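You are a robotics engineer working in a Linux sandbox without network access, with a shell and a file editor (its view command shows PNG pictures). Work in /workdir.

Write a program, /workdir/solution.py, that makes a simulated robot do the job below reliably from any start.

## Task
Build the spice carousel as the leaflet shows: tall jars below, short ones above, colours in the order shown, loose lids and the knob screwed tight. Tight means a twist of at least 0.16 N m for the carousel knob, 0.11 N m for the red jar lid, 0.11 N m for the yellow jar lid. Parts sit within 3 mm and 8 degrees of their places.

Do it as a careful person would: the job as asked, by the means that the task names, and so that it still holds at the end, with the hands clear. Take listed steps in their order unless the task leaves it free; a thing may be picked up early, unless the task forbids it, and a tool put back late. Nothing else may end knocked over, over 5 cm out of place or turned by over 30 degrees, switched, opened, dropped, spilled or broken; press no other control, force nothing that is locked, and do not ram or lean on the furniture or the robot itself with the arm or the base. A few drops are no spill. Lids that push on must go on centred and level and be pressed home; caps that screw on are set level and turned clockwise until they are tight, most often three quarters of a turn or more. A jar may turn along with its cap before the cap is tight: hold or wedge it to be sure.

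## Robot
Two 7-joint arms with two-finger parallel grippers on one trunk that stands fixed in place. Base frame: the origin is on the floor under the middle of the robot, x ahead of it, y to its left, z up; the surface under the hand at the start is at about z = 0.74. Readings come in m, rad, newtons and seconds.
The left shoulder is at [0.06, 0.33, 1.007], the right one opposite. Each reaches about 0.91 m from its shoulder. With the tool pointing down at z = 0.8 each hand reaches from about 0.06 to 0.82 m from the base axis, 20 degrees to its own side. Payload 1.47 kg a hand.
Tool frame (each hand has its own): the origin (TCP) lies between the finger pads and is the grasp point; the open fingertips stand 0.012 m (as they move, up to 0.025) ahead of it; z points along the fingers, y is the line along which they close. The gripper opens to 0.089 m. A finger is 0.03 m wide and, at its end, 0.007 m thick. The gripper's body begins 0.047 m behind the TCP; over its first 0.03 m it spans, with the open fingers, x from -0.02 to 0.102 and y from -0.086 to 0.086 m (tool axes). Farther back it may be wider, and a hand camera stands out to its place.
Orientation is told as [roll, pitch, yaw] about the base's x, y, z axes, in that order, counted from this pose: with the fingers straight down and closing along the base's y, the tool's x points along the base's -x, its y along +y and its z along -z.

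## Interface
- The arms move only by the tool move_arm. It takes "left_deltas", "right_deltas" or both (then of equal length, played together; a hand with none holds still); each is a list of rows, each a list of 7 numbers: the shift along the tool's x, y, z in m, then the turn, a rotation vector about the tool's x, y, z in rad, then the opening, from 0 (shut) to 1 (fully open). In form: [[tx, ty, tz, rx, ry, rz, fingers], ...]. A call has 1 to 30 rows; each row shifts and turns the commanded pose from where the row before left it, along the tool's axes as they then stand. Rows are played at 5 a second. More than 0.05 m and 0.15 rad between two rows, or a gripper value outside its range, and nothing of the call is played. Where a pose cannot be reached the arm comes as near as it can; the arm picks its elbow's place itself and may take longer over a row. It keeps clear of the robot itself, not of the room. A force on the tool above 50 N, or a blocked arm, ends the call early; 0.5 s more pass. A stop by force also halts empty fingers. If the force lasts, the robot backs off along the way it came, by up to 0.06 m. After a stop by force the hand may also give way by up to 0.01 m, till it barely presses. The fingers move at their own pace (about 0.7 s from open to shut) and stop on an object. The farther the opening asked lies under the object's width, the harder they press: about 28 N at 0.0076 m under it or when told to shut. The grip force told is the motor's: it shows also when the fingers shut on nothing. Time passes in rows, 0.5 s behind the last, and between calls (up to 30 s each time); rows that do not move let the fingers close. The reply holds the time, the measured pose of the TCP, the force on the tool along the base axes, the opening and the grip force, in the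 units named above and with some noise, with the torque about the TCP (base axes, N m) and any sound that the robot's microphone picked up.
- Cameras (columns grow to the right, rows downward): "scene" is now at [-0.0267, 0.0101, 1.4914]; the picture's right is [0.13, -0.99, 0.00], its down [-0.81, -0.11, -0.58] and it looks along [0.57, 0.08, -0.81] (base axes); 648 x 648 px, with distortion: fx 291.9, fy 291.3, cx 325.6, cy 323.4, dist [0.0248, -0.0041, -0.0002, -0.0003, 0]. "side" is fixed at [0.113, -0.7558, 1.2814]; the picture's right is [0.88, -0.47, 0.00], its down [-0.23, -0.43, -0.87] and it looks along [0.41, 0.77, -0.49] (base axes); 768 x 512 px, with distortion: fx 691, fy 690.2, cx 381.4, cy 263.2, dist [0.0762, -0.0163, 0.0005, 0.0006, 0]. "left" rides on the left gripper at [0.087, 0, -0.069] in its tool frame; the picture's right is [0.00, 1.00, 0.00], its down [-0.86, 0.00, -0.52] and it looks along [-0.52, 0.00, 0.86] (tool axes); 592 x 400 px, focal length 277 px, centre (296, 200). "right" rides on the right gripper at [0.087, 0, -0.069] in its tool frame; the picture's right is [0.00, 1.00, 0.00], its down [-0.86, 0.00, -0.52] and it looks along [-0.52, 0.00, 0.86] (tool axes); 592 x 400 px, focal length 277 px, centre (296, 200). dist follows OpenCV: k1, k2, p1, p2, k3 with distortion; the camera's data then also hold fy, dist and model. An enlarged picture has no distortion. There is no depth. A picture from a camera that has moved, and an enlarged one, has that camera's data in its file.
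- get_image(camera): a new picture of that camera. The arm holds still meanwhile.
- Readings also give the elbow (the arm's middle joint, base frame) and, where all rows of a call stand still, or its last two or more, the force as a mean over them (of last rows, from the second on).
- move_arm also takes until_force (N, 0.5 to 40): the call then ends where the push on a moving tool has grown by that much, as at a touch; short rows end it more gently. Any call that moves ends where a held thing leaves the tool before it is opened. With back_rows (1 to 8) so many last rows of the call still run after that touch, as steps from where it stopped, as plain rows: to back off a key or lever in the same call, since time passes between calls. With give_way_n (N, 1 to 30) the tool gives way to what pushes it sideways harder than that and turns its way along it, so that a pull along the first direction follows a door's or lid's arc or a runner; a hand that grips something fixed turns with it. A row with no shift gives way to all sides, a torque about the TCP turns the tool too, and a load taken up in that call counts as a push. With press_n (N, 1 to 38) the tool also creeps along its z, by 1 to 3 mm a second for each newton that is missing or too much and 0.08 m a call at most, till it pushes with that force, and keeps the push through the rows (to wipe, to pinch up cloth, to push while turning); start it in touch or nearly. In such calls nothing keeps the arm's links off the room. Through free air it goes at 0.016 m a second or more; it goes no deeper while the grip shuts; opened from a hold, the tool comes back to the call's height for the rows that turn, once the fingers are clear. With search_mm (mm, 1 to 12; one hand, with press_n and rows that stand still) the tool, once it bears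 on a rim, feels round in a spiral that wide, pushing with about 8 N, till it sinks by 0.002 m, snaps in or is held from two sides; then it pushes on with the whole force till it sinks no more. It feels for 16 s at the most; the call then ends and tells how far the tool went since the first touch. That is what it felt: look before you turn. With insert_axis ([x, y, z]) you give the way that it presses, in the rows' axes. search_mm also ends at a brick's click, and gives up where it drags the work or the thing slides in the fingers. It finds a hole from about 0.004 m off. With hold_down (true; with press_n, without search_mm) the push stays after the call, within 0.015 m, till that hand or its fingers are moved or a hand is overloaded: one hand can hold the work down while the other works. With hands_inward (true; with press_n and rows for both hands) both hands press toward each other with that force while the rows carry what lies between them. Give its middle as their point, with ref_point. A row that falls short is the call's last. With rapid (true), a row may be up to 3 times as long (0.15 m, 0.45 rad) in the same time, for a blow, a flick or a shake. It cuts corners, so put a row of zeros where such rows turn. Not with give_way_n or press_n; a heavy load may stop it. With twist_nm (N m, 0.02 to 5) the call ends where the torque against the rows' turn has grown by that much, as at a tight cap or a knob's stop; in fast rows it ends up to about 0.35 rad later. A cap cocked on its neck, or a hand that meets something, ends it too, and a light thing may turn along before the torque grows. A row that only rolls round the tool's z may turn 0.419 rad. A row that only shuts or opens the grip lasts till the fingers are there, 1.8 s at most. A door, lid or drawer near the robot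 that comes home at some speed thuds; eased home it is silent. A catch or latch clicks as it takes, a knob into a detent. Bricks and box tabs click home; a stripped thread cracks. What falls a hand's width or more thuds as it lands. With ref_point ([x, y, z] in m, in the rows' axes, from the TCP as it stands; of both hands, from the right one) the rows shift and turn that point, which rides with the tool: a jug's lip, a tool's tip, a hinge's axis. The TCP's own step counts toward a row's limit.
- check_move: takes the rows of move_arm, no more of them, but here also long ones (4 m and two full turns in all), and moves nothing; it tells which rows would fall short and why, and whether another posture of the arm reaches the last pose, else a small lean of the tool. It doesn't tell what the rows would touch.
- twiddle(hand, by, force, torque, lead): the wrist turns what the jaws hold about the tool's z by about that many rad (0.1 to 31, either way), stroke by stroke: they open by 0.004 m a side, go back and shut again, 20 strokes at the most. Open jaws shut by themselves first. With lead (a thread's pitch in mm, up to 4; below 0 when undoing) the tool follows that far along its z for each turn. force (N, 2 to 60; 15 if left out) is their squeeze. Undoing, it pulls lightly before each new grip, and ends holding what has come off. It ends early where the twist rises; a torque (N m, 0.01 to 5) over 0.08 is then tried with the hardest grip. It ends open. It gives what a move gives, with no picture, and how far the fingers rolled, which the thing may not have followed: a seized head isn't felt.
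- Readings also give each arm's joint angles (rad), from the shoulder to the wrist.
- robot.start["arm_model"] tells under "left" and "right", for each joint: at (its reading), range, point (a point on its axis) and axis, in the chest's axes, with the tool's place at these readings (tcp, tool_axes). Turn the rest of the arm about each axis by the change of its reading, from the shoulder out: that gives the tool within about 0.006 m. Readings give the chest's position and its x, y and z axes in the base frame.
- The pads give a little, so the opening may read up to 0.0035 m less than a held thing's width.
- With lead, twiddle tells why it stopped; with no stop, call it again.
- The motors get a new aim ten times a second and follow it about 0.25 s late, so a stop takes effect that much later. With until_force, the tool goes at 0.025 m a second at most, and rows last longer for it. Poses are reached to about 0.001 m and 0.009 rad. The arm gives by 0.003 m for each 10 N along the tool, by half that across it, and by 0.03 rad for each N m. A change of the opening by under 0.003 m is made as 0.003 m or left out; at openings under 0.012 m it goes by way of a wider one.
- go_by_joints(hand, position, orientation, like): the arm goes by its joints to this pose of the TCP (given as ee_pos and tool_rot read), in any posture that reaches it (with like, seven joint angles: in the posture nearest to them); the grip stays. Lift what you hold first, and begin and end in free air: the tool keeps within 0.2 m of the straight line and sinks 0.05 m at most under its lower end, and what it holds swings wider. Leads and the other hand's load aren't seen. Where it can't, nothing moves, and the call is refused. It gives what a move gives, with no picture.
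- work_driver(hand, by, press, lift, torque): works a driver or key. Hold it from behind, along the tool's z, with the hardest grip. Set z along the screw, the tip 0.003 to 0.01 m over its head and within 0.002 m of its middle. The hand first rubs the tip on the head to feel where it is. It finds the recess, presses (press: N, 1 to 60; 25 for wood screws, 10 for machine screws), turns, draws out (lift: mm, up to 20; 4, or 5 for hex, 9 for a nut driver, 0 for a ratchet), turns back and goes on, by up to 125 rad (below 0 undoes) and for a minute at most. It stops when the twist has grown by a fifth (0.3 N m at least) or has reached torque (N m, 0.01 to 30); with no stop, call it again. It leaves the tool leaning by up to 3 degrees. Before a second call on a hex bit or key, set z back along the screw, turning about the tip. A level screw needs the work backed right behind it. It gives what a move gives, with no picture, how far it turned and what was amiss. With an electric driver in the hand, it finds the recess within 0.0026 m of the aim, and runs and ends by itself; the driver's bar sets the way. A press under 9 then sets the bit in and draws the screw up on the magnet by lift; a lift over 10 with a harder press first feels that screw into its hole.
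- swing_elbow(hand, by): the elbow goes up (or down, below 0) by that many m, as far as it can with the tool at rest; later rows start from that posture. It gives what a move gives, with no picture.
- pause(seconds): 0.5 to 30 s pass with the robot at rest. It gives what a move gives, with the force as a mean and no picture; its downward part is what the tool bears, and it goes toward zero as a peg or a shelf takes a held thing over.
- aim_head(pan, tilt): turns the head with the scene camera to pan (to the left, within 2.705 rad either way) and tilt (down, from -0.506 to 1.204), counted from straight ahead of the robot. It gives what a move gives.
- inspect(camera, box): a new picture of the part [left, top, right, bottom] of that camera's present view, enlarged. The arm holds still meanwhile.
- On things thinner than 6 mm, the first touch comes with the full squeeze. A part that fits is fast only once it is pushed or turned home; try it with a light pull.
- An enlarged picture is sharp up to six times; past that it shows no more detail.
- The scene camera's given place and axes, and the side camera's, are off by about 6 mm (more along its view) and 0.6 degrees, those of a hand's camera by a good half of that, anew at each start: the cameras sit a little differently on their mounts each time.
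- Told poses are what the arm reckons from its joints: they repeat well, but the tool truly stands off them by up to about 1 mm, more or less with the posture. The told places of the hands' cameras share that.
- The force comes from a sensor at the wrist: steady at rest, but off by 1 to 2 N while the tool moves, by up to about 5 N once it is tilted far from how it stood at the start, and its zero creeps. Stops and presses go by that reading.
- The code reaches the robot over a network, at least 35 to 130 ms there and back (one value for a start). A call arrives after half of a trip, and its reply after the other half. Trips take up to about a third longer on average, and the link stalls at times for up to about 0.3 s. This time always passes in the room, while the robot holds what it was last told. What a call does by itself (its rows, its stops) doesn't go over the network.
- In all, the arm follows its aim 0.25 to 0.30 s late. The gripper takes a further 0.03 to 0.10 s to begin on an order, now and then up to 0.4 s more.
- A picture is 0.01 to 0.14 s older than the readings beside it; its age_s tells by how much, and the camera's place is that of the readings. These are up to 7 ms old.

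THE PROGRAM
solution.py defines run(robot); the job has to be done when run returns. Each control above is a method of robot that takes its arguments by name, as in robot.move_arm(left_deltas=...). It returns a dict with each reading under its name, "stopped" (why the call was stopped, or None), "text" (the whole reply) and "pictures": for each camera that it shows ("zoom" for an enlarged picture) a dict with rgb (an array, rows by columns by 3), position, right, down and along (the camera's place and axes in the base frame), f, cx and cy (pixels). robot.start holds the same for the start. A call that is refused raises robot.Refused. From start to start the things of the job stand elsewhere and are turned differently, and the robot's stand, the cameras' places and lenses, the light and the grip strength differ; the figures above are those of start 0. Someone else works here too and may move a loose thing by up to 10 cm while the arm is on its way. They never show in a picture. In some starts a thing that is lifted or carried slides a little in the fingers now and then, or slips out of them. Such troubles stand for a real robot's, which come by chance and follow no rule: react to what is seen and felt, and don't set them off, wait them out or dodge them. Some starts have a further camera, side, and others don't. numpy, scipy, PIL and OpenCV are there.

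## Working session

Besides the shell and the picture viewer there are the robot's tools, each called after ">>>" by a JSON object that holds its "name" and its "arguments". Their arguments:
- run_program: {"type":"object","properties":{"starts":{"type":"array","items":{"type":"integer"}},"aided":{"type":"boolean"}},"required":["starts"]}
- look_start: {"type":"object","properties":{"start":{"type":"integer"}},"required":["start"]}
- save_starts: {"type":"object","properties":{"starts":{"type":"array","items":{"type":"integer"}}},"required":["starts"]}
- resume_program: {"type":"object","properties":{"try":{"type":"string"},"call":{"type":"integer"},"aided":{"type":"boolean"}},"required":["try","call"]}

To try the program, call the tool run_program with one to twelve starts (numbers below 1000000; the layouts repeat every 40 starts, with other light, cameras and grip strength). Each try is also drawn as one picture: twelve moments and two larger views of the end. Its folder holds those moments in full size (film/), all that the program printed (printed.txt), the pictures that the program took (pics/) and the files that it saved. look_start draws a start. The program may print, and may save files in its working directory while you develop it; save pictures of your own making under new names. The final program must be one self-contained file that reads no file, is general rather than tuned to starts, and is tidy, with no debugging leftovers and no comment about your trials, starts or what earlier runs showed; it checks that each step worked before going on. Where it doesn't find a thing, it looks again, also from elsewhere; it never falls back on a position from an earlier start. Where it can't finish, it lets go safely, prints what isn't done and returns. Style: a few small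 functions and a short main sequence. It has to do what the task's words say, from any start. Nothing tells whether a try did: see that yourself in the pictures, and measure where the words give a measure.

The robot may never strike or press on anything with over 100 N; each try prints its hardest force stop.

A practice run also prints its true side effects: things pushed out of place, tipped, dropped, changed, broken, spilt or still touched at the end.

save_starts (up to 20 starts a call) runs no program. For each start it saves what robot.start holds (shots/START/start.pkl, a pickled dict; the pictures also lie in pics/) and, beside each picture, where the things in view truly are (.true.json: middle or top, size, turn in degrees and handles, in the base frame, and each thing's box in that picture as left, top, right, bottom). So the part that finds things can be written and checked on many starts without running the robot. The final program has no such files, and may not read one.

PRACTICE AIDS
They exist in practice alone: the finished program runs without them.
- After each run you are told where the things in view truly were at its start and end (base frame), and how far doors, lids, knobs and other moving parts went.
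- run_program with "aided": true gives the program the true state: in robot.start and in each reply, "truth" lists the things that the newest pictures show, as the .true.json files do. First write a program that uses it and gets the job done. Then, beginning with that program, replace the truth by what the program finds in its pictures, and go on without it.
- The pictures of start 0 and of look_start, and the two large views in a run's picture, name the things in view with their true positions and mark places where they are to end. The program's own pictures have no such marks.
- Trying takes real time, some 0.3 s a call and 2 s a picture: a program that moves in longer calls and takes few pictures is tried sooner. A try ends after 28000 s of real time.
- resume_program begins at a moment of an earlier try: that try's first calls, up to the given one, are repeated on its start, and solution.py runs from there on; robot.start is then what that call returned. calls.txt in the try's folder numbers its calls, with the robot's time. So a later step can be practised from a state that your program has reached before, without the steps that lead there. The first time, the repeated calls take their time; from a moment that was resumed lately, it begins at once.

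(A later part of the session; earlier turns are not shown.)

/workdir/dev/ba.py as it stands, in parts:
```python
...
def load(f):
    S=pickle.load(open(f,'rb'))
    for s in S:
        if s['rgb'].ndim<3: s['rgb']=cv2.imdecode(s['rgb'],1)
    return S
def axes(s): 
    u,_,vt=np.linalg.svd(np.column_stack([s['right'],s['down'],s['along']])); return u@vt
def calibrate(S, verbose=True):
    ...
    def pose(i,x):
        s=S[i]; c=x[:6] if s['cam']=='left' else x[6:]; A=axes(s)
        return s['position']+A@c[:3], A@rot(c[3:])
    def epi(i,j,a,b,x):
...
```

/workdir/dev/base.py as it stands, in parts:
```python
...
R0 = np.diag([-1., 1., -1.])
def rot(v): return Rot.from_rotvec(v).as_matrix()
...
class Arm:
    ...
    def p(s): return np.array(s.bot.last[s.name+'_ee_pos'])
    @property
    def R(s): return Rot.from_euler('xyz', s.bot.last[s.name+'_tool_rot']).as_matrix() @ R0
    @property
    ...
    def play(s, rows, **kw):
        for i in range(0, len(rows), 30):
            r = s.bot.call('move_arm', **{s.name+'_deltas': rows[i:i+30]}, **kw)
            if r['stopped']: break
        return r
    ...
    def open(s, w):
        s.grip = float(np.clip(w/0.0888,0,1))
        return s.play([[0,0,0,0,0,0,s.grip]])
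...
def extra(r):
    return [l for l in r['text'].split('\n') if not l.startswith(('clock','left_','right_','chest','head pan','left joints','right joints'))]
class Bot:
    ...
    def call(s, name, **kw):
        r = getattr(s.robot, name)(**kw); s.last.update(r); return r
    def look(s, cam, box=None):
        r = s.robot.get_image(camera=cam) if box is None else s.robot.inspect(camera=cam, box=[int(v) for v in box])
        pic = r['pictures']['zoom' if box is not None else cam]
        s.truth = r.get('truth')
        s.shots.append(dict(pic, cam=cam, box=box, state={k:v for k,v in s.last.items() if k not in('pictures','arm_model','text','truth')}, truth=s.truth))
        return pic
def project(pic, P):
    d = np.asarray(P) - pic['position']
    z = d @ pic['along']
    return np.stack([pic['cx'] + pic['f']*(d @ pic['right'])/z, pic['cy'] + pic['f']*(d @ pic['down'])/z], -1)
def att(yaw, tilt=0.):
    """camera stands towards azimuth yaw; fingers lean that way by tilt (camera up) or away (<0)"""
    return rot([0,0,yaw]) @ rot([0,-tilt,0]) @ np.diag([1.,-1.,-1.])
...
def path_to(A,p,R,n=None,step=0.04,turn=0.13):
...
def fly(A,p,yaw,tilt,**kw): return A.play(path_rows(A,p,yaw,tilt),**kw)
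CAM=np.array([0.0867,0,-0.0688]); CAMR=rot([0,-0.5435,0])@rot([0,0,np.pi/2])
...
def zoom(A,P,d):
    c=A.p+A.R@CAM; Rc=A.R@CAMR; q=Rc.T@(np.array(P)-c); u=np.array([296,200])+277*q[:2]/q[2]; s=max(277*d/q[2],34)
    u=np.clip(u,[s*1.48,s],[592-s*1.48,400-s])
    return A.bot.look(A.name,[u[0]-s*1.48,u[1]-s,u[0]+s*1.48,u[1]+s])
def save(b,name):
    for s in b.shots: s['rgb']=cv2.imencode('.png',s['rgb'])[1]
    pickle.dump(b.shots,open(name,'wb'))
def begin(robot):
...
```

View /workdir/dev/a.png

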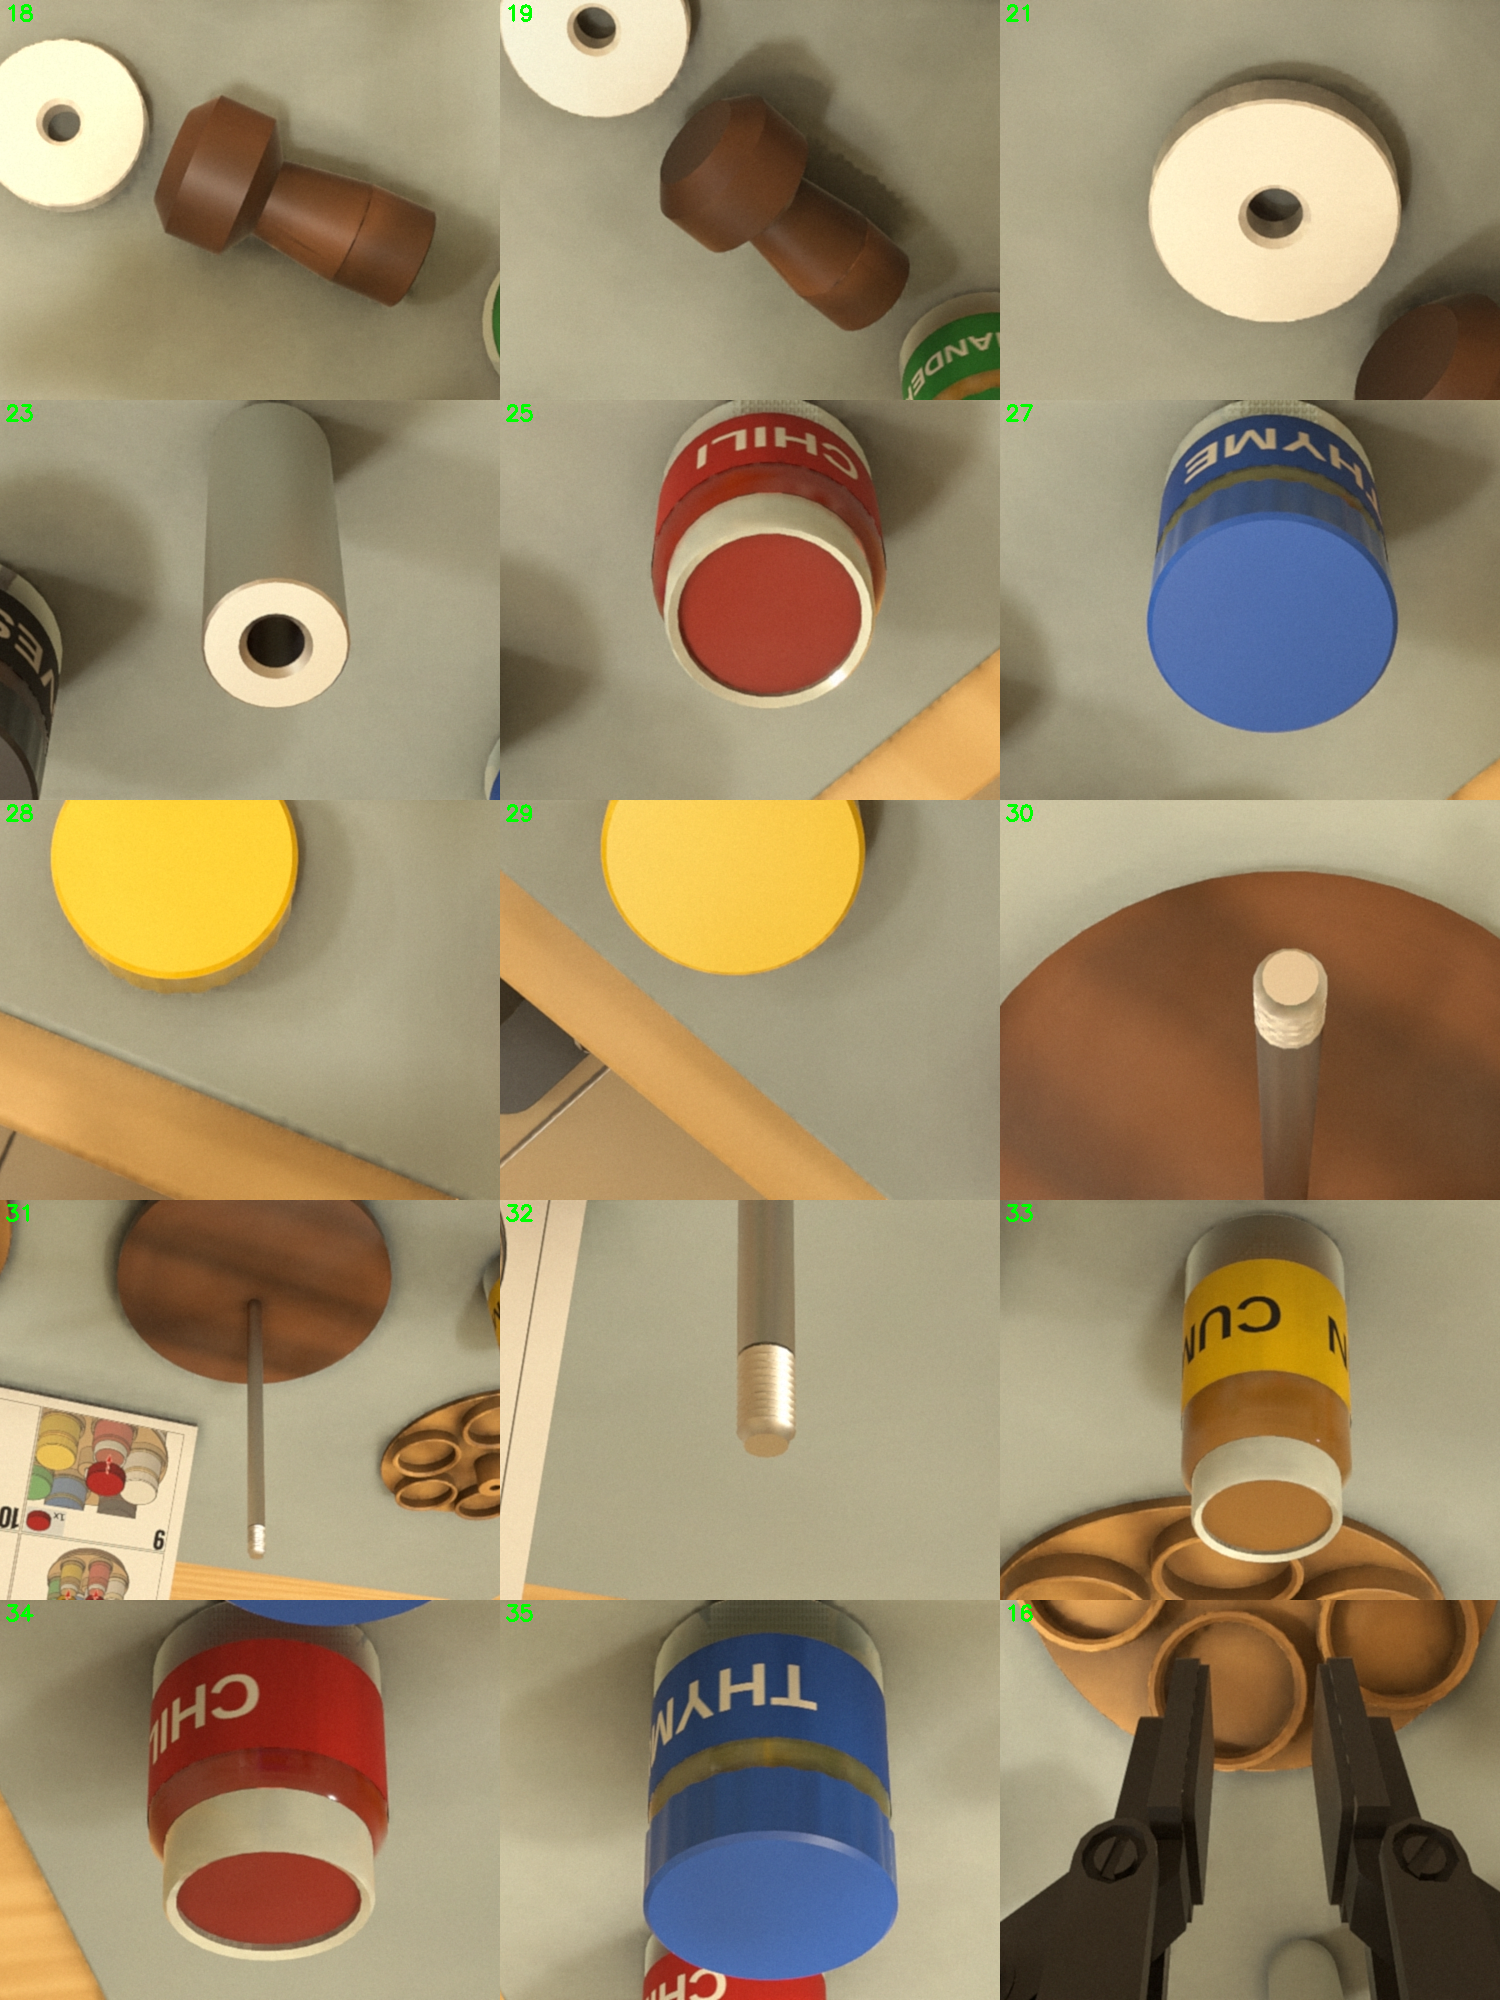

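```bash
cd /workdir/dev; cat > ef.py <<'EOF'
from ba import *
np.set_printoptions(suppress=True,linewidth=170,precision=3)
class V:
    def __init__(s,shot,x=np.zeros(6),use_tool=False):
        s.shot=shot; s.img=cv2.GaussianBlur(shot['rgb'].astype(np.float32),(0,0),0.7)
        s.f=shot['f']; s.c=np.array([shot['cx'],shot['cy']])-0.5
        st=shot['state']; c=shot['cam']
        s.tp=np.array(st[c+'_ee_pos']); s.tR=Rot.from_euler('xyz',st[c+'_tool_rot']).as_matrix()@R0
        s.p0,s.R0=(s.tp+s.tR@CAM,s.tR@CAMR) if use_tool else (shot['position'],axes(shot))
        s.set(x)
    def set(s,x): s.p=s.p0+s.R0@x[:3]; s.R=s.R0@rot(x[3:6])
    def proj(s,P):
        q=(P-s.p)@s.R; return s.c+s.f*q[...,:2]/q[...,2:]
    def ray(s,u): return np.append((np.array(u)-s.c)/s.f,1)@s.R.T
    def plane(s,u,z): d=s.ray(u); return s.p+d*(z-s.p[2])/d[2]
    def edges(s,P,T,k,sign=None):
        u=s.proj(P); t=s.proj(P+1e-4*T)-u; n=t[:,::-1]*[1,-1]/np.linalg.norm(t,axis=1)[:,None]
        o=np.arange(-k-1,k+1.01,0.5); m=(u[:,None]+o[None,:,None]*n[:,None]).astype(np.float32)
        I=cv2.remap(s.img,m[...,0],m[...,1],cv2.INTER_CUBIC,borderMode=cv2.BORDER_REPLICATE)
        g=np.linalg.norm(I[:,2:]-I[:,:-2],axis=2); o=o[1:-1]
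        pk=(g[:,1:-1]>=g[:,2:])&(g[:,1:-1]>g[:,:-2])
        i=np.argmax(pk*g[:,1:-1]*np.exp(-0.5*(o[1:-1]/k*1.5)**2),axis=1)+1; r=np.arange(len(u))
        a,b,c=g[r,i-1],g[r,i],g[r,i+1]
        d=o[i]+0.25*(a-c)/np.minimum(a-2*b+c,-1e-6)
        w=pk[r,i-1]*np.minimum(b/15,1)*((u>2)&(u<[590,398])).all(1)
        return u+np.clip(d,-k,k)[:,None]*n,n,w
def circle(c,r,n=36,a0=0):
    a=a0+np.arange(n)*2*np.pi/n; e=np.c_[np.cos(a),np.sin(a),0*a]
    return np.array(c)+r*e, np.c_[-e[:,1],e[:,0],0*a]
def cat(L): return np.vstack([l[0] for l in L]),np.vstack([l[1] for l in L])
def fit(views,model,x,ks,prior=None,cam=True,per=False):
    for k in ks:
        E=[]
        for i,v in enumerate(views):
            if cam: v.set(x[:6])
            P,T=model(x,v,i); E.append(v.edges(P,T,k))
        def res(x):
            out=[]
            for i,(v,(t,n,w)) in enumerate(zip(views,E)):
                if cam: v.set(x[:6])
                out.append(((v.proj(model(x,v,i)[0])-t)*n).sum(1)*w)
            return np.concatenate(out+([prior(x)] if prior else []))
        r=least_squares(res,x,loss='cauchy',f_scale=max(k/4,0.3),x_scale=0.001,max_nfev=8); x=r.x
    w=np.concatenate([e[2] for e in E]); print('med res',np.median(abs(r.fun[:len(w)][w>0.5])).round(3),'n',(w>0.5).sum(),len(w))
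    return x
def draw(v,P,sc=1,col=(0,255,0),im=None):
    if im is None: im=cv2.resize(v.shot['rgb'][...,::-1],None,fx=sc,fy=sc,interpolation=cv2.INTER_CUBIC)
    for u in (v.proj(P)+0.5)*sc:
        if 0<=u[0]<im.shape[1] and 0<=u[1]<im.shape[0]: im[int(u[1]),int(u[0])]=col
    return im
EOF
cat > t.py <<'EOF'
from ef import *
S=load('/workdir/runs/010_start0/geo.pkl')
def tray(x,v,i):
    X,Y,a,Rp,ri,ro,h,rh,rb,H,zp=x[6:17]
    L=[]
    for k in range(6):
        c=[X+Rp*np.cos(a+k*np.pi/3),Y+Rp*np.sin(a+k*np.pi/3),h]
        L+=[circle(c,ri,24),circle(c,ro,24)]
    L+=[circle([X,Y,H],rh,30),circle([X,Y,H],rb,20),circle([X,Y,zp],0.085,90)]
    return cat(L)
for ut in (False,True):
    views=[V(s,use_tool=ut) for s in S[:13]]
    x=np.r_[-0.0023,0.003,-0.003,0.0016,-0.005,0.003,0.637,-0.126,0.017,0.057,0.023,0.026,0.758,0.0115,0.0045,0.776,0.749]
    x=fit(views,tray,x,[3,3,2,2,1.5,1.5,1.5,1.5]); print(x*1000)
    ims=[draw(v,tray(x,v,0)[0],2)[100:600,292:892] for v in [views[i] for i in (12,8,5,9)]]
    if not ut: cv2.imwrite('a.png',np.vstack([np.hstack(ims[:2]),np.hstack(ims[2:])])); np.save('x0.npy',x)
    for v in views:
        def m(y,v,i): z=x.copy(); z[6:8]=y; return tray(z,v,0)
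        import io,contextlib
        with contextlib.redirect_stdout(io.StringIO()): y=fit([v],m,x[6:8].copy(),[1.5,1.5,1.5],cam=False)
        print(((y-x[6:8])*1000).round(2),end=' ')
    print()
EOF
python3 t.py
```

```text
med res 0.474 n 5212 5564
[  -1.953    2.      -1.437    3.719   -6.608   13.865  636.931 -127.336    4.354   56.109   23.668   23.67   759.668   12.463    4.082  775.858  750.745]
[ 0.23 -0.33] [ 0.45 -0.51] [-0.09 -0.34] [0.06 0.02] [0.1  0.14] [-0.16 -0.26] [-0.47 -0.34] [ 0.04 -0.04] [ 0.13 -0.05] [-0.05  0.39] [-0.51  0.76] [-0.15  0.24] [0.18 0.17] 
med res 0.484 n 5210 5564
[  -1.421    1.8     -2.229    1.744   -8.302   11.286  636.484 -127.168    8.818   56.127   23.681   23.673  760.115   12.467    4.102  776.173  751.201]
[ 0.3  -0.44] [ 0.38 -0.77] [-0.24 -0.21] [ 0.09 -0.18] [-0.09  0.04] [-0.2  -0.22] [-0.48  0.12] [ 0.6 -0.2] [0.28 0.04] [-0.2   0.25] [-0.28  0.51] [0.08 0.32] [0.09 0.21] 
```

View /workdir/dev/a.png

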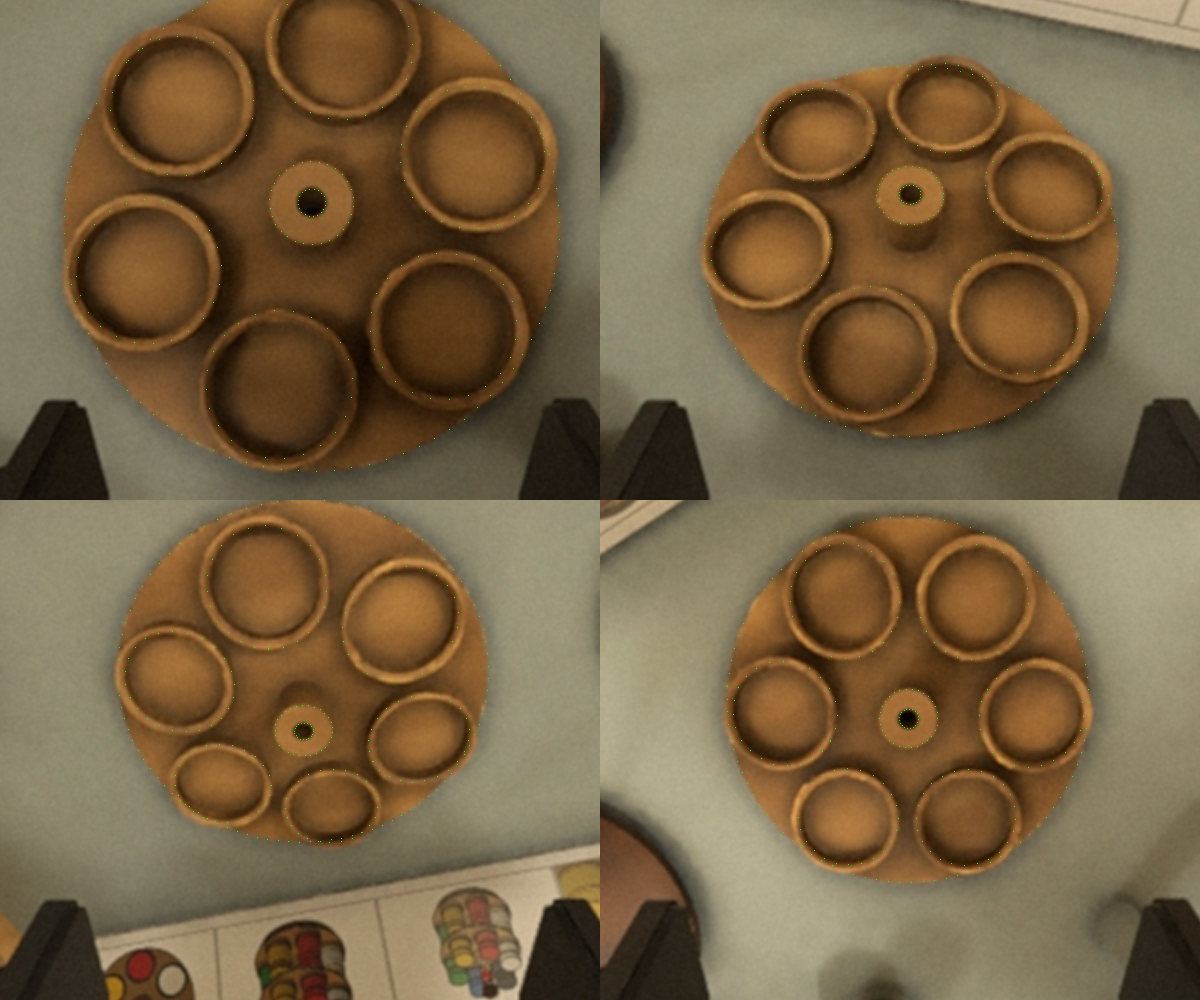

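```bash
cd /workdir/dev; python3 - <<'EOF'
s=open('ef.py').read()
s=s.replace("g=np.linalg.norm(I[:,2:]-I[:,:-2],axis=2); o=o[1:-1]","""D=I[:,2:]-I[:,:-2]; g=np.linalg.norm(D,axis=2); o=o[1:-1]
        if sign is not None: g=np.where(sign[:,None]==0,g,np.maximum(sign[:,None]*D.sum(2)/1.7,0))""")
s=s.replace("P,T=model(x,v,i); E.append(v.edges(P,T,k))","m=model(x,v,i); E.append(v.edges(m[0],m[1],k,m[2] if len(m)>2 else None))")
s=s.replace("def circle(c,r,n=36,a0=0):","def circle(c,r,n=36,sg=0,a0=0):").replace("np.c_[-e[:,1],e[:,0],0*a]","np.c_[-e[:,1],e[:,0],0*a],sg+0*a")
s=s.replace("np.vstack([l[1] for l in L])","np.vstack([l[1] for l in L]),np.concatenate([l[2] for l in L])")
open('ef.py','w').write(s)
s=open('t.py').read()
s=s.replace("circle(c,ri,24),circle(c,ro,24)","circle(c,ri,24,-1),circle(c,ro,24,1)").replace("circle([X,Y,H],rh,30),circle([X,Y,H],rb,20)","circle([X,Y,H],rh,30,1),circle([X,Y,H],rb,20,-1)")
s=s.replace("0.057,0.023,0.026,0.758,0.0115","0.056,0.0225,0.0255,0.76,0.0125")
open('t.py','w').write(s)
EOF
python3 t.py
```

```text
med res 0.363 n 5231 5564
[  -2.001    2.051   -1.549    3.939   -6.332   12.798  636.874 -127.32     4.032   58.056   22.106   25.497  759.997   12.465    4.089  775.914  750.845]
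[ 0.24 -0.36] [ 0.41 -0.51] [-0.06 -0.28] [ 0.03 -0.01] [0.11 0.16] [-0.22 -0.25] [-0.38 -0.31] [ 0.03 -0.  ] [ 0.11 -0.14] [-0.06  0.43] [-0.42  0.72] [-0.14  0.26] [0.12 0.07] 
med res 0.377 n 5232 5564
[  -1.454    1.813   -2.343    1.832   -8.632   13.097  636.426 -127.139    4.653   58.094   22.124   25.516  760.429   12.469    4.1    776.224  751.291]
[ 0.3  -0.44] [ 0.34 -0.75] [-0.24 -0.16] [ 0.06 -0.21] [-0.11  0.04] [-0.22 -0.22] [-0.35  0.1 ] [ 0.59 -0.16] [ 0.26 -0.03] [-0.19  0.33] [-0.23  0.52] [0.11 0.39] [0.06 0.13] 
```

```bash
cd /workdir/dev; cat > t.py <<'EOF'
from ef import *
S=load('/workdir/runs/010_start0/geo.pkl'); x=np.load('x0.npy')
def tip(g): return 0.012-0.042+np.sqrt(0.0547**2-(g/2-0.0094)**2)
def seg(a,b,n=30): return np.linspace(a,b,n)
ims=[]
for i,crop in ((13,(0,330,420,592)),(15,(40,370,310,482)),(17,(40,370,260,432))):
    v=V(S[i]); g=S[i]['state']['right_opening']; print(g)
    v.p0,v.R0=CAM,CAMR; v.set(x)
    P=[]
    for s in (1,-1):
        for y in (0,0.007):
            c=[[0.015,y,-0.038],[0.015,y,0],[-0.015,y,0],[-0.015,y,-0.038]]
            for k in range(3): P.append((seg(c[k],c[k+1])+[0,g/2,tip(g)])*[1,s,1])
    v.shot['rgb']=(255*(v.shot['rgb']/255.)**0.6).astype(np.uint8)
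    im=draw(v,np.vstack(P),3); ims.append(im[crop[0]*3:crop[1]*3,crop[2]*3:crop[3]*3])
cv2.imwrite('a.png',np.hstack(ims))
EOF
python3 t.py
```

```text
0.0888
0.0428
0.0101
```

View /workdir/dev/a.png

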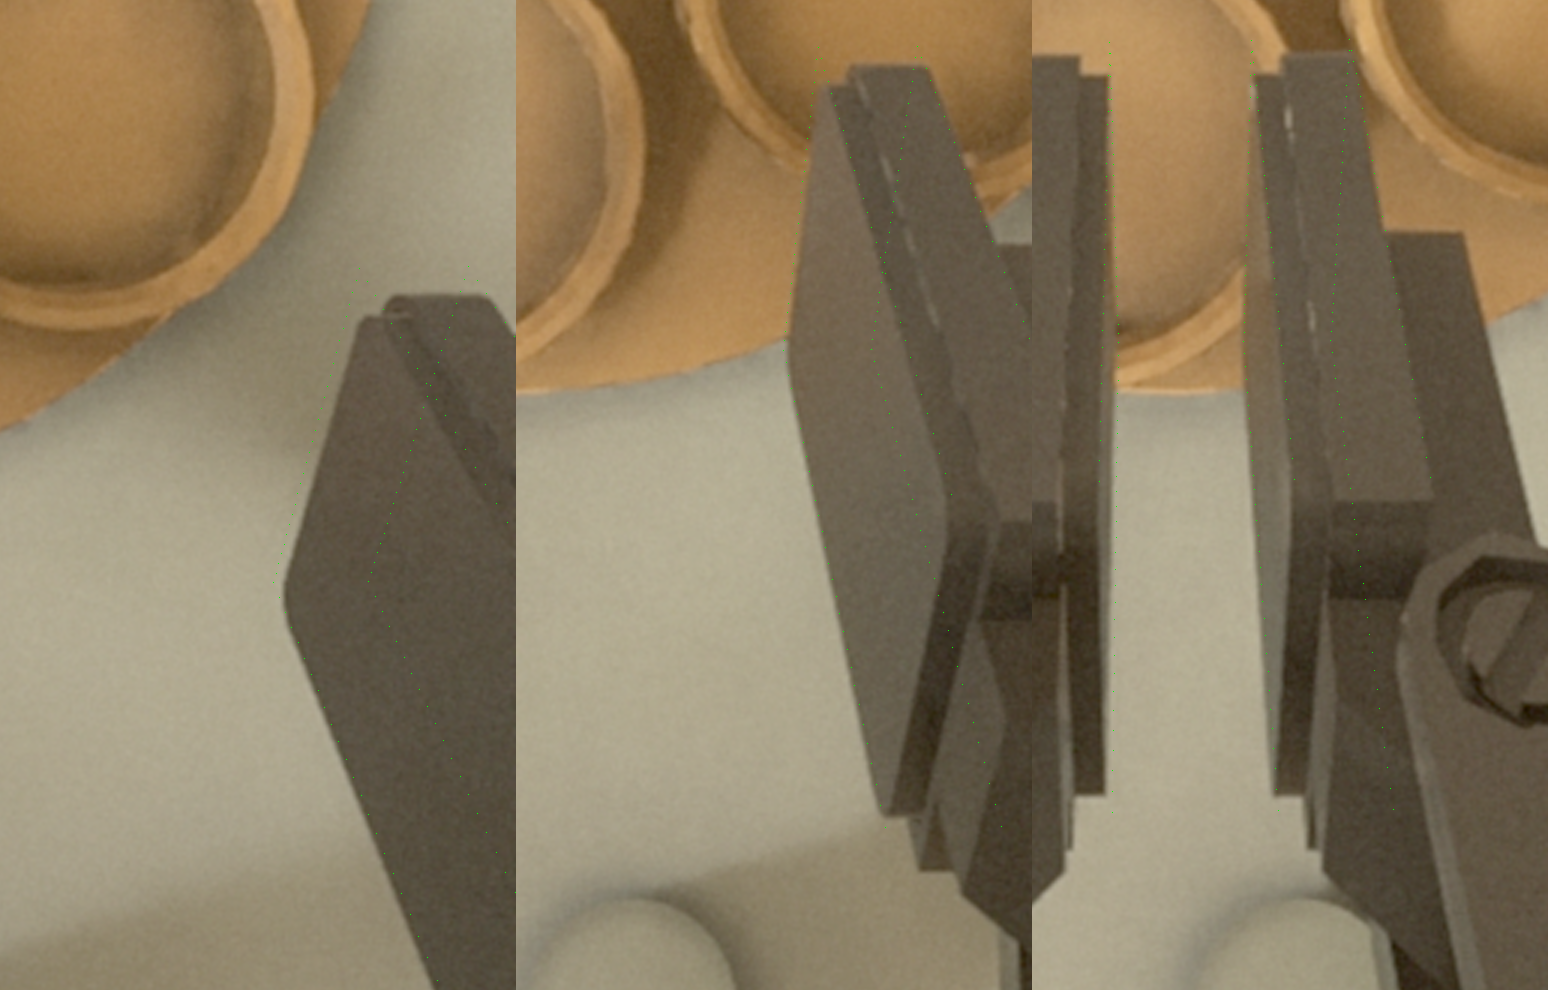

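```bash
cd /workdir/dev; cat > t.py <<'EOF'
from ef import *
S=load('/workdir/runs/010_start0/geo.pkl'); x0=np.load('x0.npy')
Vs=[V(s,x0) for s in S]
def tri(*obs):
    A=np.zeros((3,3)); b=np.zeros(3)
    for i,u in obs:
        d=Vs[i].ray(np.array(u)+[46,0]); d/=np.linalg.norm(d); M=np.eye(3)-np.outer(d,d); A+=M; b+=M@Vs[i].p
    return np.linalg.solve(A,b)
def fitc(name,idx,c,r,arc=None):
    m=lambda x,v,i: circle(x[:3],x[3],60)
    x=fit([Vs[i] for i in idx],m,np.r_[c,r],[12,8,5,3,2,2],cam=False); print(name,x*1000); return x
fitc('ring',[20,21],[0.493,0.096,0.754],0.0195)
fitc('ringhole',[20,21],[0.493,0.096,0.754],0.0052)
fitc('sleeve',[22,23],[0.489,-0.171,0.816],0.0113)
fitc('sleevehole',[22,23],[0.489,-0.171,0.816],0.0056)
c=fitc('chili rim',[24,25,34],[0.579,-0.290,0.798],0.0185)
fitc('chili in',[24,25,34],[0.579,-0.290,0.797],0.016)
t=fitc('thyme',[26,27,35],[0.488,-0.269,0.7995],0.0213)
p=Vs[28].plane([175+46,55],0.76)
fitc('ylid',[28,29],p,0.021)
r=tri((30,(291,177)),(32,(266,241))); print('rod top',r)
r=fitc('rodtop',[30,32],r,0.003)
def height(i,u,c,r):
    v=Vs[i]; d=v.ray(np.array(u)+[46,0]); o=v.p[:2]-c[:2]; a=d[:2]@d[:2]; b=o@d[:2]; s=(-b-np.sqrt(b*b-a*(o@o-r*r)))/a
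    return round((v.p[2]+s*d[2]-0.746)*1000,1)
print('thyme: lid top, lid bottom, label top, label bottom',[height(35,(270,y),t,rr) for y,rr in ((238,.0215),(167,.0215),(138,.021),(33,.021))])
print('chili: top, neck bottom, shoulder,label top, bottom',[height(34,(270,y),c,rr) for y,rr in ((243,.0185),(187,.0185),(172,.021),(147,.021),(38,.021))])
cu=fitc('cumin',[33],[0.566,0.225,0.828],0.0185); cu=np.array([0.566,0.225])
print('cumin',[height(33,(265,y),cu,rr) for y,rr in ((272,.0185),(236,.0185),(171,.021),(58,.021),(12,.021))])
print('rod: thread start',height(32,(266,145),r,0.004),'base',height(31,(254,101),r,0.004),'dia',57/Vs[32].f*(r[:3]-Vs[32].p)@Vs[32].R[:,2])
print('foot'); fitc('foot',[31],[0.624,0.088,0.758],0.075)
# knob: silhouette points on the plane through its axis
K=[Vs[18].plane(np.array(u)+[46,0],0.7605) for u in ((188,112),(155,205),(221,96),(172,236),(276,119),(222,252),(283,163),(255,232),(373,185),(333,279),(434,207),(397,306))]
K=np.array(K)[:,:2]; m=(K[::2]+K[1::2])/2; print('knob r',np.linalg.norm(K[::2]-K[1::2],axis=1)*500,'s',np.linalg.norm(m-m[-1],axis=1)*1000,m[0],m[-1])
EOF
python3 t.py | grep -v "med res"
```

```text
ring [492.968  95.855 753.988  20.062]
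ringhole [492.989  95.852 753.437   4.512]
sleeve [ 488.96  -171.01   815.354   11.001]
sleevehole [ 488.962 -171.013  815.426    5.729]
chili rim [ 578.486 -289.963  798.747   17.355]
chili in [ 578.556 -289.863  797.563   15.811]
thyme [ 487.741 -268.91   799.393   21.532]
ylid [385.646  14.429 759.301  21.49 ]
rod top [0.625 0.087 0.917]
rodtop [624.304  87.431 917.604   3.147]
thyme: lid top, lid bottom, label top, label bottom [np.float64(54.9), np.float64(40.6), np.float64(34.0), np.float64(10.5)]
chili: top, neck bottom, shoulder,label top, bottom [np.float64(51.9), np.float64(40.9), np.float64(39.7), np.float64(34.6), np.float64(11.3)]
cumin [ 321.139   34.459 1042.983    0.221]
cumin [np.float64(80.5), np.float64(70.1), np.float64(52.5), np.float64(16.0), np.float64(0.1)]
rod: thread start 158.3 base 19.7 dia 0.007639265975091249
foot
foot [ 381.926   -4.088 1038.696    0.411]
knob r [11.345 17.042 16.455  8.526 11.661 12.039] s [59.677 53.745 40.979 35.722 15.138  0.   ] [0.494 0.067] [0.493 0.008]
```

```bash
cd /workdir
cat >> dev/base.py <<'EOF'
def tipz(g): return -0.030+np.sqrt(0.0547**2-(g/2-0.0094)**2)
def put(A,P,R,g,step=0.04,turn=0.13,**kw):
    """bring tool point g to P"""
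    r=A.play(path_to(A,np.array(P)-R@g,R,step=step,turn=turn),**kw)
    if extra(r) or r['stopped']: print('   !',r['stopped'],extra(r))
    return r
def at(A,g): return A.p+A.R@g
def tell(A,g,tag): print(f"{tag}: t={A.bot.last['clock']} P={at(A,g)*1000} F={A.F} T={A.T} gap={A.gap} gf={A.bot.last[A.name+'_grasp_force']}")
def side(b,P,d=0.12):
    s=SIDE; u=project(s,P); k=s['f']*d/((np.array(P)-s['position'])@s['along'])
    b.look('side',[u[0]-k*1.5,u[1]-k,u[0]+k*1.5,u[1]+k])
SIDE=dict(position=np.array([0.113,-0.7558,1.2814]),right=np.array([0.8834,-0.4686,0]),down=np.array([-0.2305,-0.4345,-0.8707]),along=np.array([0.408,0.7692,-0.4919]),f=691,cx=381,cy=263)
Z=np.array([0,0,1.])
def truth(b,name):
    b.look('scene'); print([(t['name'],t['centre'],t['yaw'],t['tilt']) for t in b.truth if name in t['name']])
EOF
cat > dev/e4.py <<'EOF'
def run(robot):
    b,A,B=begin(robot)
    fly(B,[0.3,-0.3,1.1],0,0.2)
    rod=np.array([0.624,0.0885,0.917])
    R=att(-1.3,0.66); g=np.array([-0.012,0,tipz(0.04)-0.003])
    A.grip=0.055/0.0888
    ring=np.array([0.493,0.097,0.7505])
    put(A,ring+0.2*Z,R,g); put(A,ring+0.03*Z,R,g);put(A,ring,R,g,until_force=4); tell(A,g,'ring')
    A.open(0.02); tell(A,g,'grip'); side(b,ring,0.07)
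    put(A,ring+0.19*Z,R,g); R=att(-0.5,0.66)
    put(A,rod+0.025*Z,R,g); put(A,rod+0.008*Z,R,g); put(A,rod+0.008*Z,R,g); tell(A,g,'over'); side(b,rod,0.05); b.look('left',[148,160,444,360])
    put(A,rod-0.02*Z,R,g,until_force=4); tell(A,g,'on')
    put(A,rod-0.16*Z,R,g,until_force=4); tell(A,g,'down'); side(b,rod-0.08*Z,0.12)
    put(A,at(A,g)+0.002*Z,R,g)
    A.open(0.055); print(extra(b.last)); 
    P=at(A,g)-0.07*np.array([np.cos(-0.5),np.sin(-0.5),0])+0.02*Z
    put(A,P,R,g); put(A,[*P[:2],0.98],R,g); truth(b,'ring')
    hub=np.array([0.725,0.326,0.763]); R=att(0,0.66); g=np.array([-0.012,0,tipz(0.025)-0.003])
    A.grip=0.04/0.0888
    put(A,hub+0.2*Z,R,g); put(A,hub+0.03*Z,R,g);put(A,hub,R,g,until_force=4); tell(A,g,'hub')
    A.open(0.0); tell(A,g,'grip')
    put(A,hub+0.2*Z,R,g); b.call('pause',seconds=0.5); tell(A,g,'lifted'); R=att(-0.4,0.66)
    put(A,rod+0.04*Z,R,g); put(A,rod+0.022*Z,R,g); put(A,rod+0.022*Z,R,g); tell(A,g,'over'); side(b,rod,0.09); truth(b,'tray')
    put(A,rod-0.02*Z,R,g,until_force=4); tell(A,g,'on')
    put(A,rod-0.15*Z,R,g,until_force=4); tell(A,g,'down'); side(b,rod-0.08*Z,0.12); truth(b,'tray')
    put(A,at(A,g)+0.002*Z,R,g)
    A.open(0.04); print(extra(b.last))
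    P=at(A,g)-0.05*np.array([np.cos(-0.4),np.sin(-0.4),0])+0.02*Z
    put(A,P,R,g); put(A,[*P[:2],0.98],R,g); truth(b,'tray')
EOF
cat dev/base.py dev/e4.py > solution.py
cat > dev/last.sh <<'EOF'
#!/bin/bash
# montage of the zoom pictures of the newest run
d=${1:-$(ls -d /workdir/runs/* | tail -1)}
python3 - $d <<'PY'
import sys,glob,cv2,numpy as np
f=sorted(glob.glob(sys.argv[1]+'/pics/*zoom.png'))[-12:]
ims=[cv2.resize(cv2.imread(p),(510,340),interpolation=cv2.INTER_AREA) for p in f]
for im,p in zip(ims,f): cv2.putText(im,p.split('/')[-1][:3],(5,20),0,0.6,(0,255,0),2)
while len(ims)%3: ims.append(ims[0]*0)
cv2.imwrite('/workdir/dev/a.png',np.vstack([np.hstack(ims[i:i+3]) for i in range(0,len(ims),3)]))
PY
EOF
chmod +x dev/last.sh
```

```text
(no output)
```

>>> {"name": "run_program", "arguments": {"starts": [0], "aided": true}}

```text
start 0: the program ran to its end; ended at 56 s after 42 calls; force stops 0; side effects: none; picture: runs/011_start0/film.png
truly, at the start (base frame, m): carousel foot middle [0.624, 0.089, 0.831], turned -89.0 degrees; glide ring middle [0.493, 0.097, 0.75], turned -4.0 degrees; spacer sleeve middle [0.489, -0.17, 0.781], turned -43.0 degrees; carousel tray middle [0.725, 0.326, 0.761], turned 62.0 degrees; paprika jar middle [0.449, 0.333, 0.787], turned 84.0 degrees; cumin jar middle [0.566, 0.226, 0.787], turned -80.0 degrees; oregano jar middle [0.576, 0.486, 0.788], turned -152.0 degrees; salt jar middle [0.429, 0.483, 0.788], turned -24.0 degrees; pepper jar middle [0.374, 0.3, 0.788], turned -123.0 degrees; garlic jar middle [0.362, 0.399, 0.788], turned -132.0 degrees; carousel tray middle [0.637, -0.126, 0.761], turned -89.0 degrees; chili jar middle [0.579, -0.289, 0.772], turned -140.0 degrees; turmeric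 jar middle [0.387, -0.243, 0.773], turned -52.0 degrees; coriander jar middle [0.495, -0.033, 0.773], turned -116.0 degrees; thyme jar middle [0.488, -0.268, 0.773], turned -148.0 degrees; cloves jar middle [0.417, -0.154, 0.773], turned 133.0 degrees
truly, at the end (base frame, m): carousel foot middle [0.624, 0.089, 0.831], turned -89.0 degrees; glide ring middle [0.623, 0.089, 0.768], turned 29.0 degrees; spacer sleeve middle [0.489, -0.17, 0.781], turned -43.0 degrees; carousel tray middle [0.624, 0.088, 0.787], turned 46.0 degrees; paprika jar middle [0.449, 0.333, 0.787], turned 84.0 degrees; cumin jar middle [0.566, 0.226, 0.787], turned -80.0 degrees; oregano jar middle [0.576, 0.486, 0.788], turned -152.0 degrees; salt jar middle [0.429, 0.483, 0.788], turned -24.0 degrees; pepper jar middle [0.374, 0.3, 0.788], turned -123.0 degrees; garlic jar middle [0.362, 0.399, 0.788], turned -132.0 degrees; carousel tray middle [0.637, -0.126, 0.761], turned -89.0 degrees; chili jar middle [0.579, -0.289, 0.772], turned -140.0 degrees; turmeric jar middle [0.387, -0.243, 0.773], turned -52.0 degrees; coriander jar middle [0.495, -0.033, 0.773], turned -116.0 degrees; thyme jar middle [0.488, -0.268, 0.773], turned -148.0 degrees; cloves jar middle [0.417, -0.154, 0.773], turned 133.0 degrees
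.6 P=[492.9329  96.7435 750.3128] F=[ 0.8 -0.5  0.2] T=[ 0.09  0.07 -0.07] gap=0.0549 gf=0.1
grip: t=18.6 P=[492.9298  96.6427 750.9128] F=[ 0.3 -0.4  0.6] T=[ 0.03  0.03 -0.06] gap=0.0372 gf=27.6
over: t=24.3 P=[624.5471  88.5602 924.8191] F=[ 0.5 -0.6  0. ] T=[ 0.1   0.08 -0.01] gap=0.0372 gf=27.7
on: t=26.1 P=[623.5785  88.2981 897.3033] F=[ 0.4 -0.7 -0.1] T=[0.11 0.06 0.  ] gap=0.0372 gf=28.2
   ! stopped in row 3 (left hand): the force on the tool changed by as much as was asked; the commanded pose now lies on the row's line, as far along as the tool got ["stopped in row 3 (left hand): the force on the tool changed by as much as was asked; the commanded pose now lies on the row's line, as far along as the tool got"]
down: t=29.6 P=[623.4785  87.7981 834.6033] F=[ 0.6 -0.3 -0.3] T=[ 0.05  0.07 -0.03] gap=0.0372 gf=28.0
[]
[('glide ring', [0.624, 0.089, 0.768], 31.0, 0)]
hub: t=39.3 P=[725.3732 326.37   762.6544] F=[ 0.3 -0.2  0.1] T=[ 0.06  0.07 -0.02] gap=0.04 gf=0.1
grip: t=40.3 P=[725.1732 326.17   762.6544] F=[ 0.2 -0.4 -0.5] T=[ 0.02 -0.03 -0.05] gap=0.0232 gf=27.2
lifted: t=43.9 P=[724.4216 324.436  961.9618] F=[ 0.6 -0.1 -0.8] T=[ 0.05  0.12 -0.03] gap=0.0232 gf=28.0
over: t=49.0 P=[623.429   89.1752 939.8807] F=[ 0.4  0.  -0.8] T=[ 0.04  0.06 -0.04] gap=0.0232 gf=28.3
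[('carousel tray', [0.624, 0.089, 0.938], 43.0, 0), ('carousel tray', [0.637, -0.126, 0.761], -89.0, 0)]
   ! stopped in row 2 (left hand): the force on the tool changed by as much as was asked; the commanded pose now lies on the row's line, as far along as the tool got ["stopped in row 2 (left hand): the force on the tool changed by as much as was asked; the commanded pose now lies on the row's line, as far along as the tool got"]
on: t=50.9 P=[623.282   88.4776 919.1621] F=[ 0.5  0.  -0.4] T=[ 0.03  0.11 -0.05] gap=0.0232 gf=28.2
   ! stopped in row 1 (left hand): the force on the tool changed by as much as was asked; the commanded pose now lies on the row's line, as far along as the tool got ["stopped in row 1 (left hand): the force on the tool changed by as much as was asked; the commanded pose now lies on the row's line, as far along as the tool got"]
down: t=52.0 P=[623.482   88.7776 918.0621] F=[ 0.2  0.1 -0.8] T=[ 0.03  0.1  -0.06] gap=0.0232 gf=27.7
[('carousel tray', [0.624, 0.088, 0.916], 44.0, 1), ('carousel tray', [0.637, -0.126, 0.761], -89.0, 0)]
['heard: thud']
[('carousel tray', [0.624, 0.088, 0.787], 46.0, 0), ('carousel tray', [0.637, -0.126, 0.761], -89.0, 0)]
```

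```bash
cd /workdir; d=$(ls -d runs/* | tail -1); head -20 $d/printed.txt; tail -1 $d/calls.txt; dev/last.sh
```

```text
ring: t=17.6 P=[492.9329  96.7435 750.3128] F=[ 0.8 -0.5  0.2] T=[ 0.09  0.07 -0.07] gap=0.0549 gf=0.1
grip: t=18.6 P=[492.9298  96.6427 750.9128] F=[ 0.3 -0.4  0.6] T=[ 0.03  0.03 -0.06] gap=0.0372 gf=27.6
over: t=24.3 P=[624.5471  88.5602 924.8191] F=[ 0.5 -0.6  0. ] T=[ 0.1   0.08 -0.01] gap=0.0372 gf=27.7
on: t=26.1 P=[623.5785  88.2981 897.3033] F=[ 0.4 -0.7 -0.1] T=[0.11 0.06 0.  ] gap=0.0372 gf=28.2
   ! stopped in row 3 (left hand): the force on the tool changed by as much as was asked; the commanded pose now lies on the row's line, as far along as the tool got ["stopped in row 3 (left hand): the force on the tool changed by as much as was asked; the commanded pose now lies on the row's line, as far along as the tool got"]
down: t=29.6 P=[623.4785  87.7981 834.6033] F=[ 0.6 -0.3 -0.3] T=[ 0.05  0.07 -0.03] gap=0.0372 gf=28.0
[]
[('glide ring', [0.624, 0.089, 0.768], 31.0, 0)]
hub: t=39.3 P=[725.3732 326.37   762.6544] F=[ 0.3 -0.2  0.1] T=[ 0.06  0.07 -0.02] gap=0.04 gf=0.1
grip: t=40.3 P=[725.1732 326.17   762.6544] F=[ 0.2 -0.4 -0.5] T=[ 0.02 -0.03 -0.05] gap=0.0232 gf=27.2
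lifted: t=43.9 P=[724.4216 324.436  961.9618] F=[ 0.6 -0.1 -0.8] T=[ 0.05  0.12 -0.03] gap=0.0232 gf=28.0
over: t=49.0 P=[623.429   89.1752 939.8807] F=[ 0.4  0.  -0.8] T=[ 0.04  0.06 -0.04] gap=0.0232 gf=28.3
[('carousel tray', [0.624, 0.089, 0.938], 43.0, 0), ('carousel tray', [0.637, -0.126, 0.761], -89.0, 0)]
   ! stopped in row 2 (left hand): the force on the tool changed by as much as was asked; the commanded pose now lies on the row's line, as far along as the tool got ["stopped in row 2 (left hand): the force on the tool changed by as much as was asked; the commanded pose now lies on the row's line, as far along as the tool got"]
on: t=50.9 P=[623.282   88.4776 919.1621] F=[ 0.5  0.  -0.4] T=[ 0.03  0.11 -0.05] gap=0.0232 gf=28.2
   ! stopped in row 1 (left hand): the force on the tool changed by as much as was asked; the commanded pose now lies on the row's line, as far along as the tool got ["stopped in row 1 (left hand): the force on the tool changed by as much as was asked; the commanded pose now lies on the row's line, as far along as the tool got"]
down: t=52.0 P=[623.482   88.7776 918.0621] F=[ 0.2  0.1 -0.8] T=[ 0.03  0.1  -0.06] gap=0.0232 gf=27.7
[('carousel tray', [0.624, 0.088, 0.916], 44.0, 1), ('carousel tray', [0.637, -0.126, 0.761], -89.0, 0)]
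['heard: thud']
[('carousel tray', [0.624, 0.088, 0.787], 46.0, 0), ('carousel tray', [0.637, -0.126, 0.761], -89.0, 0)]
42 55.7 s get_image
```

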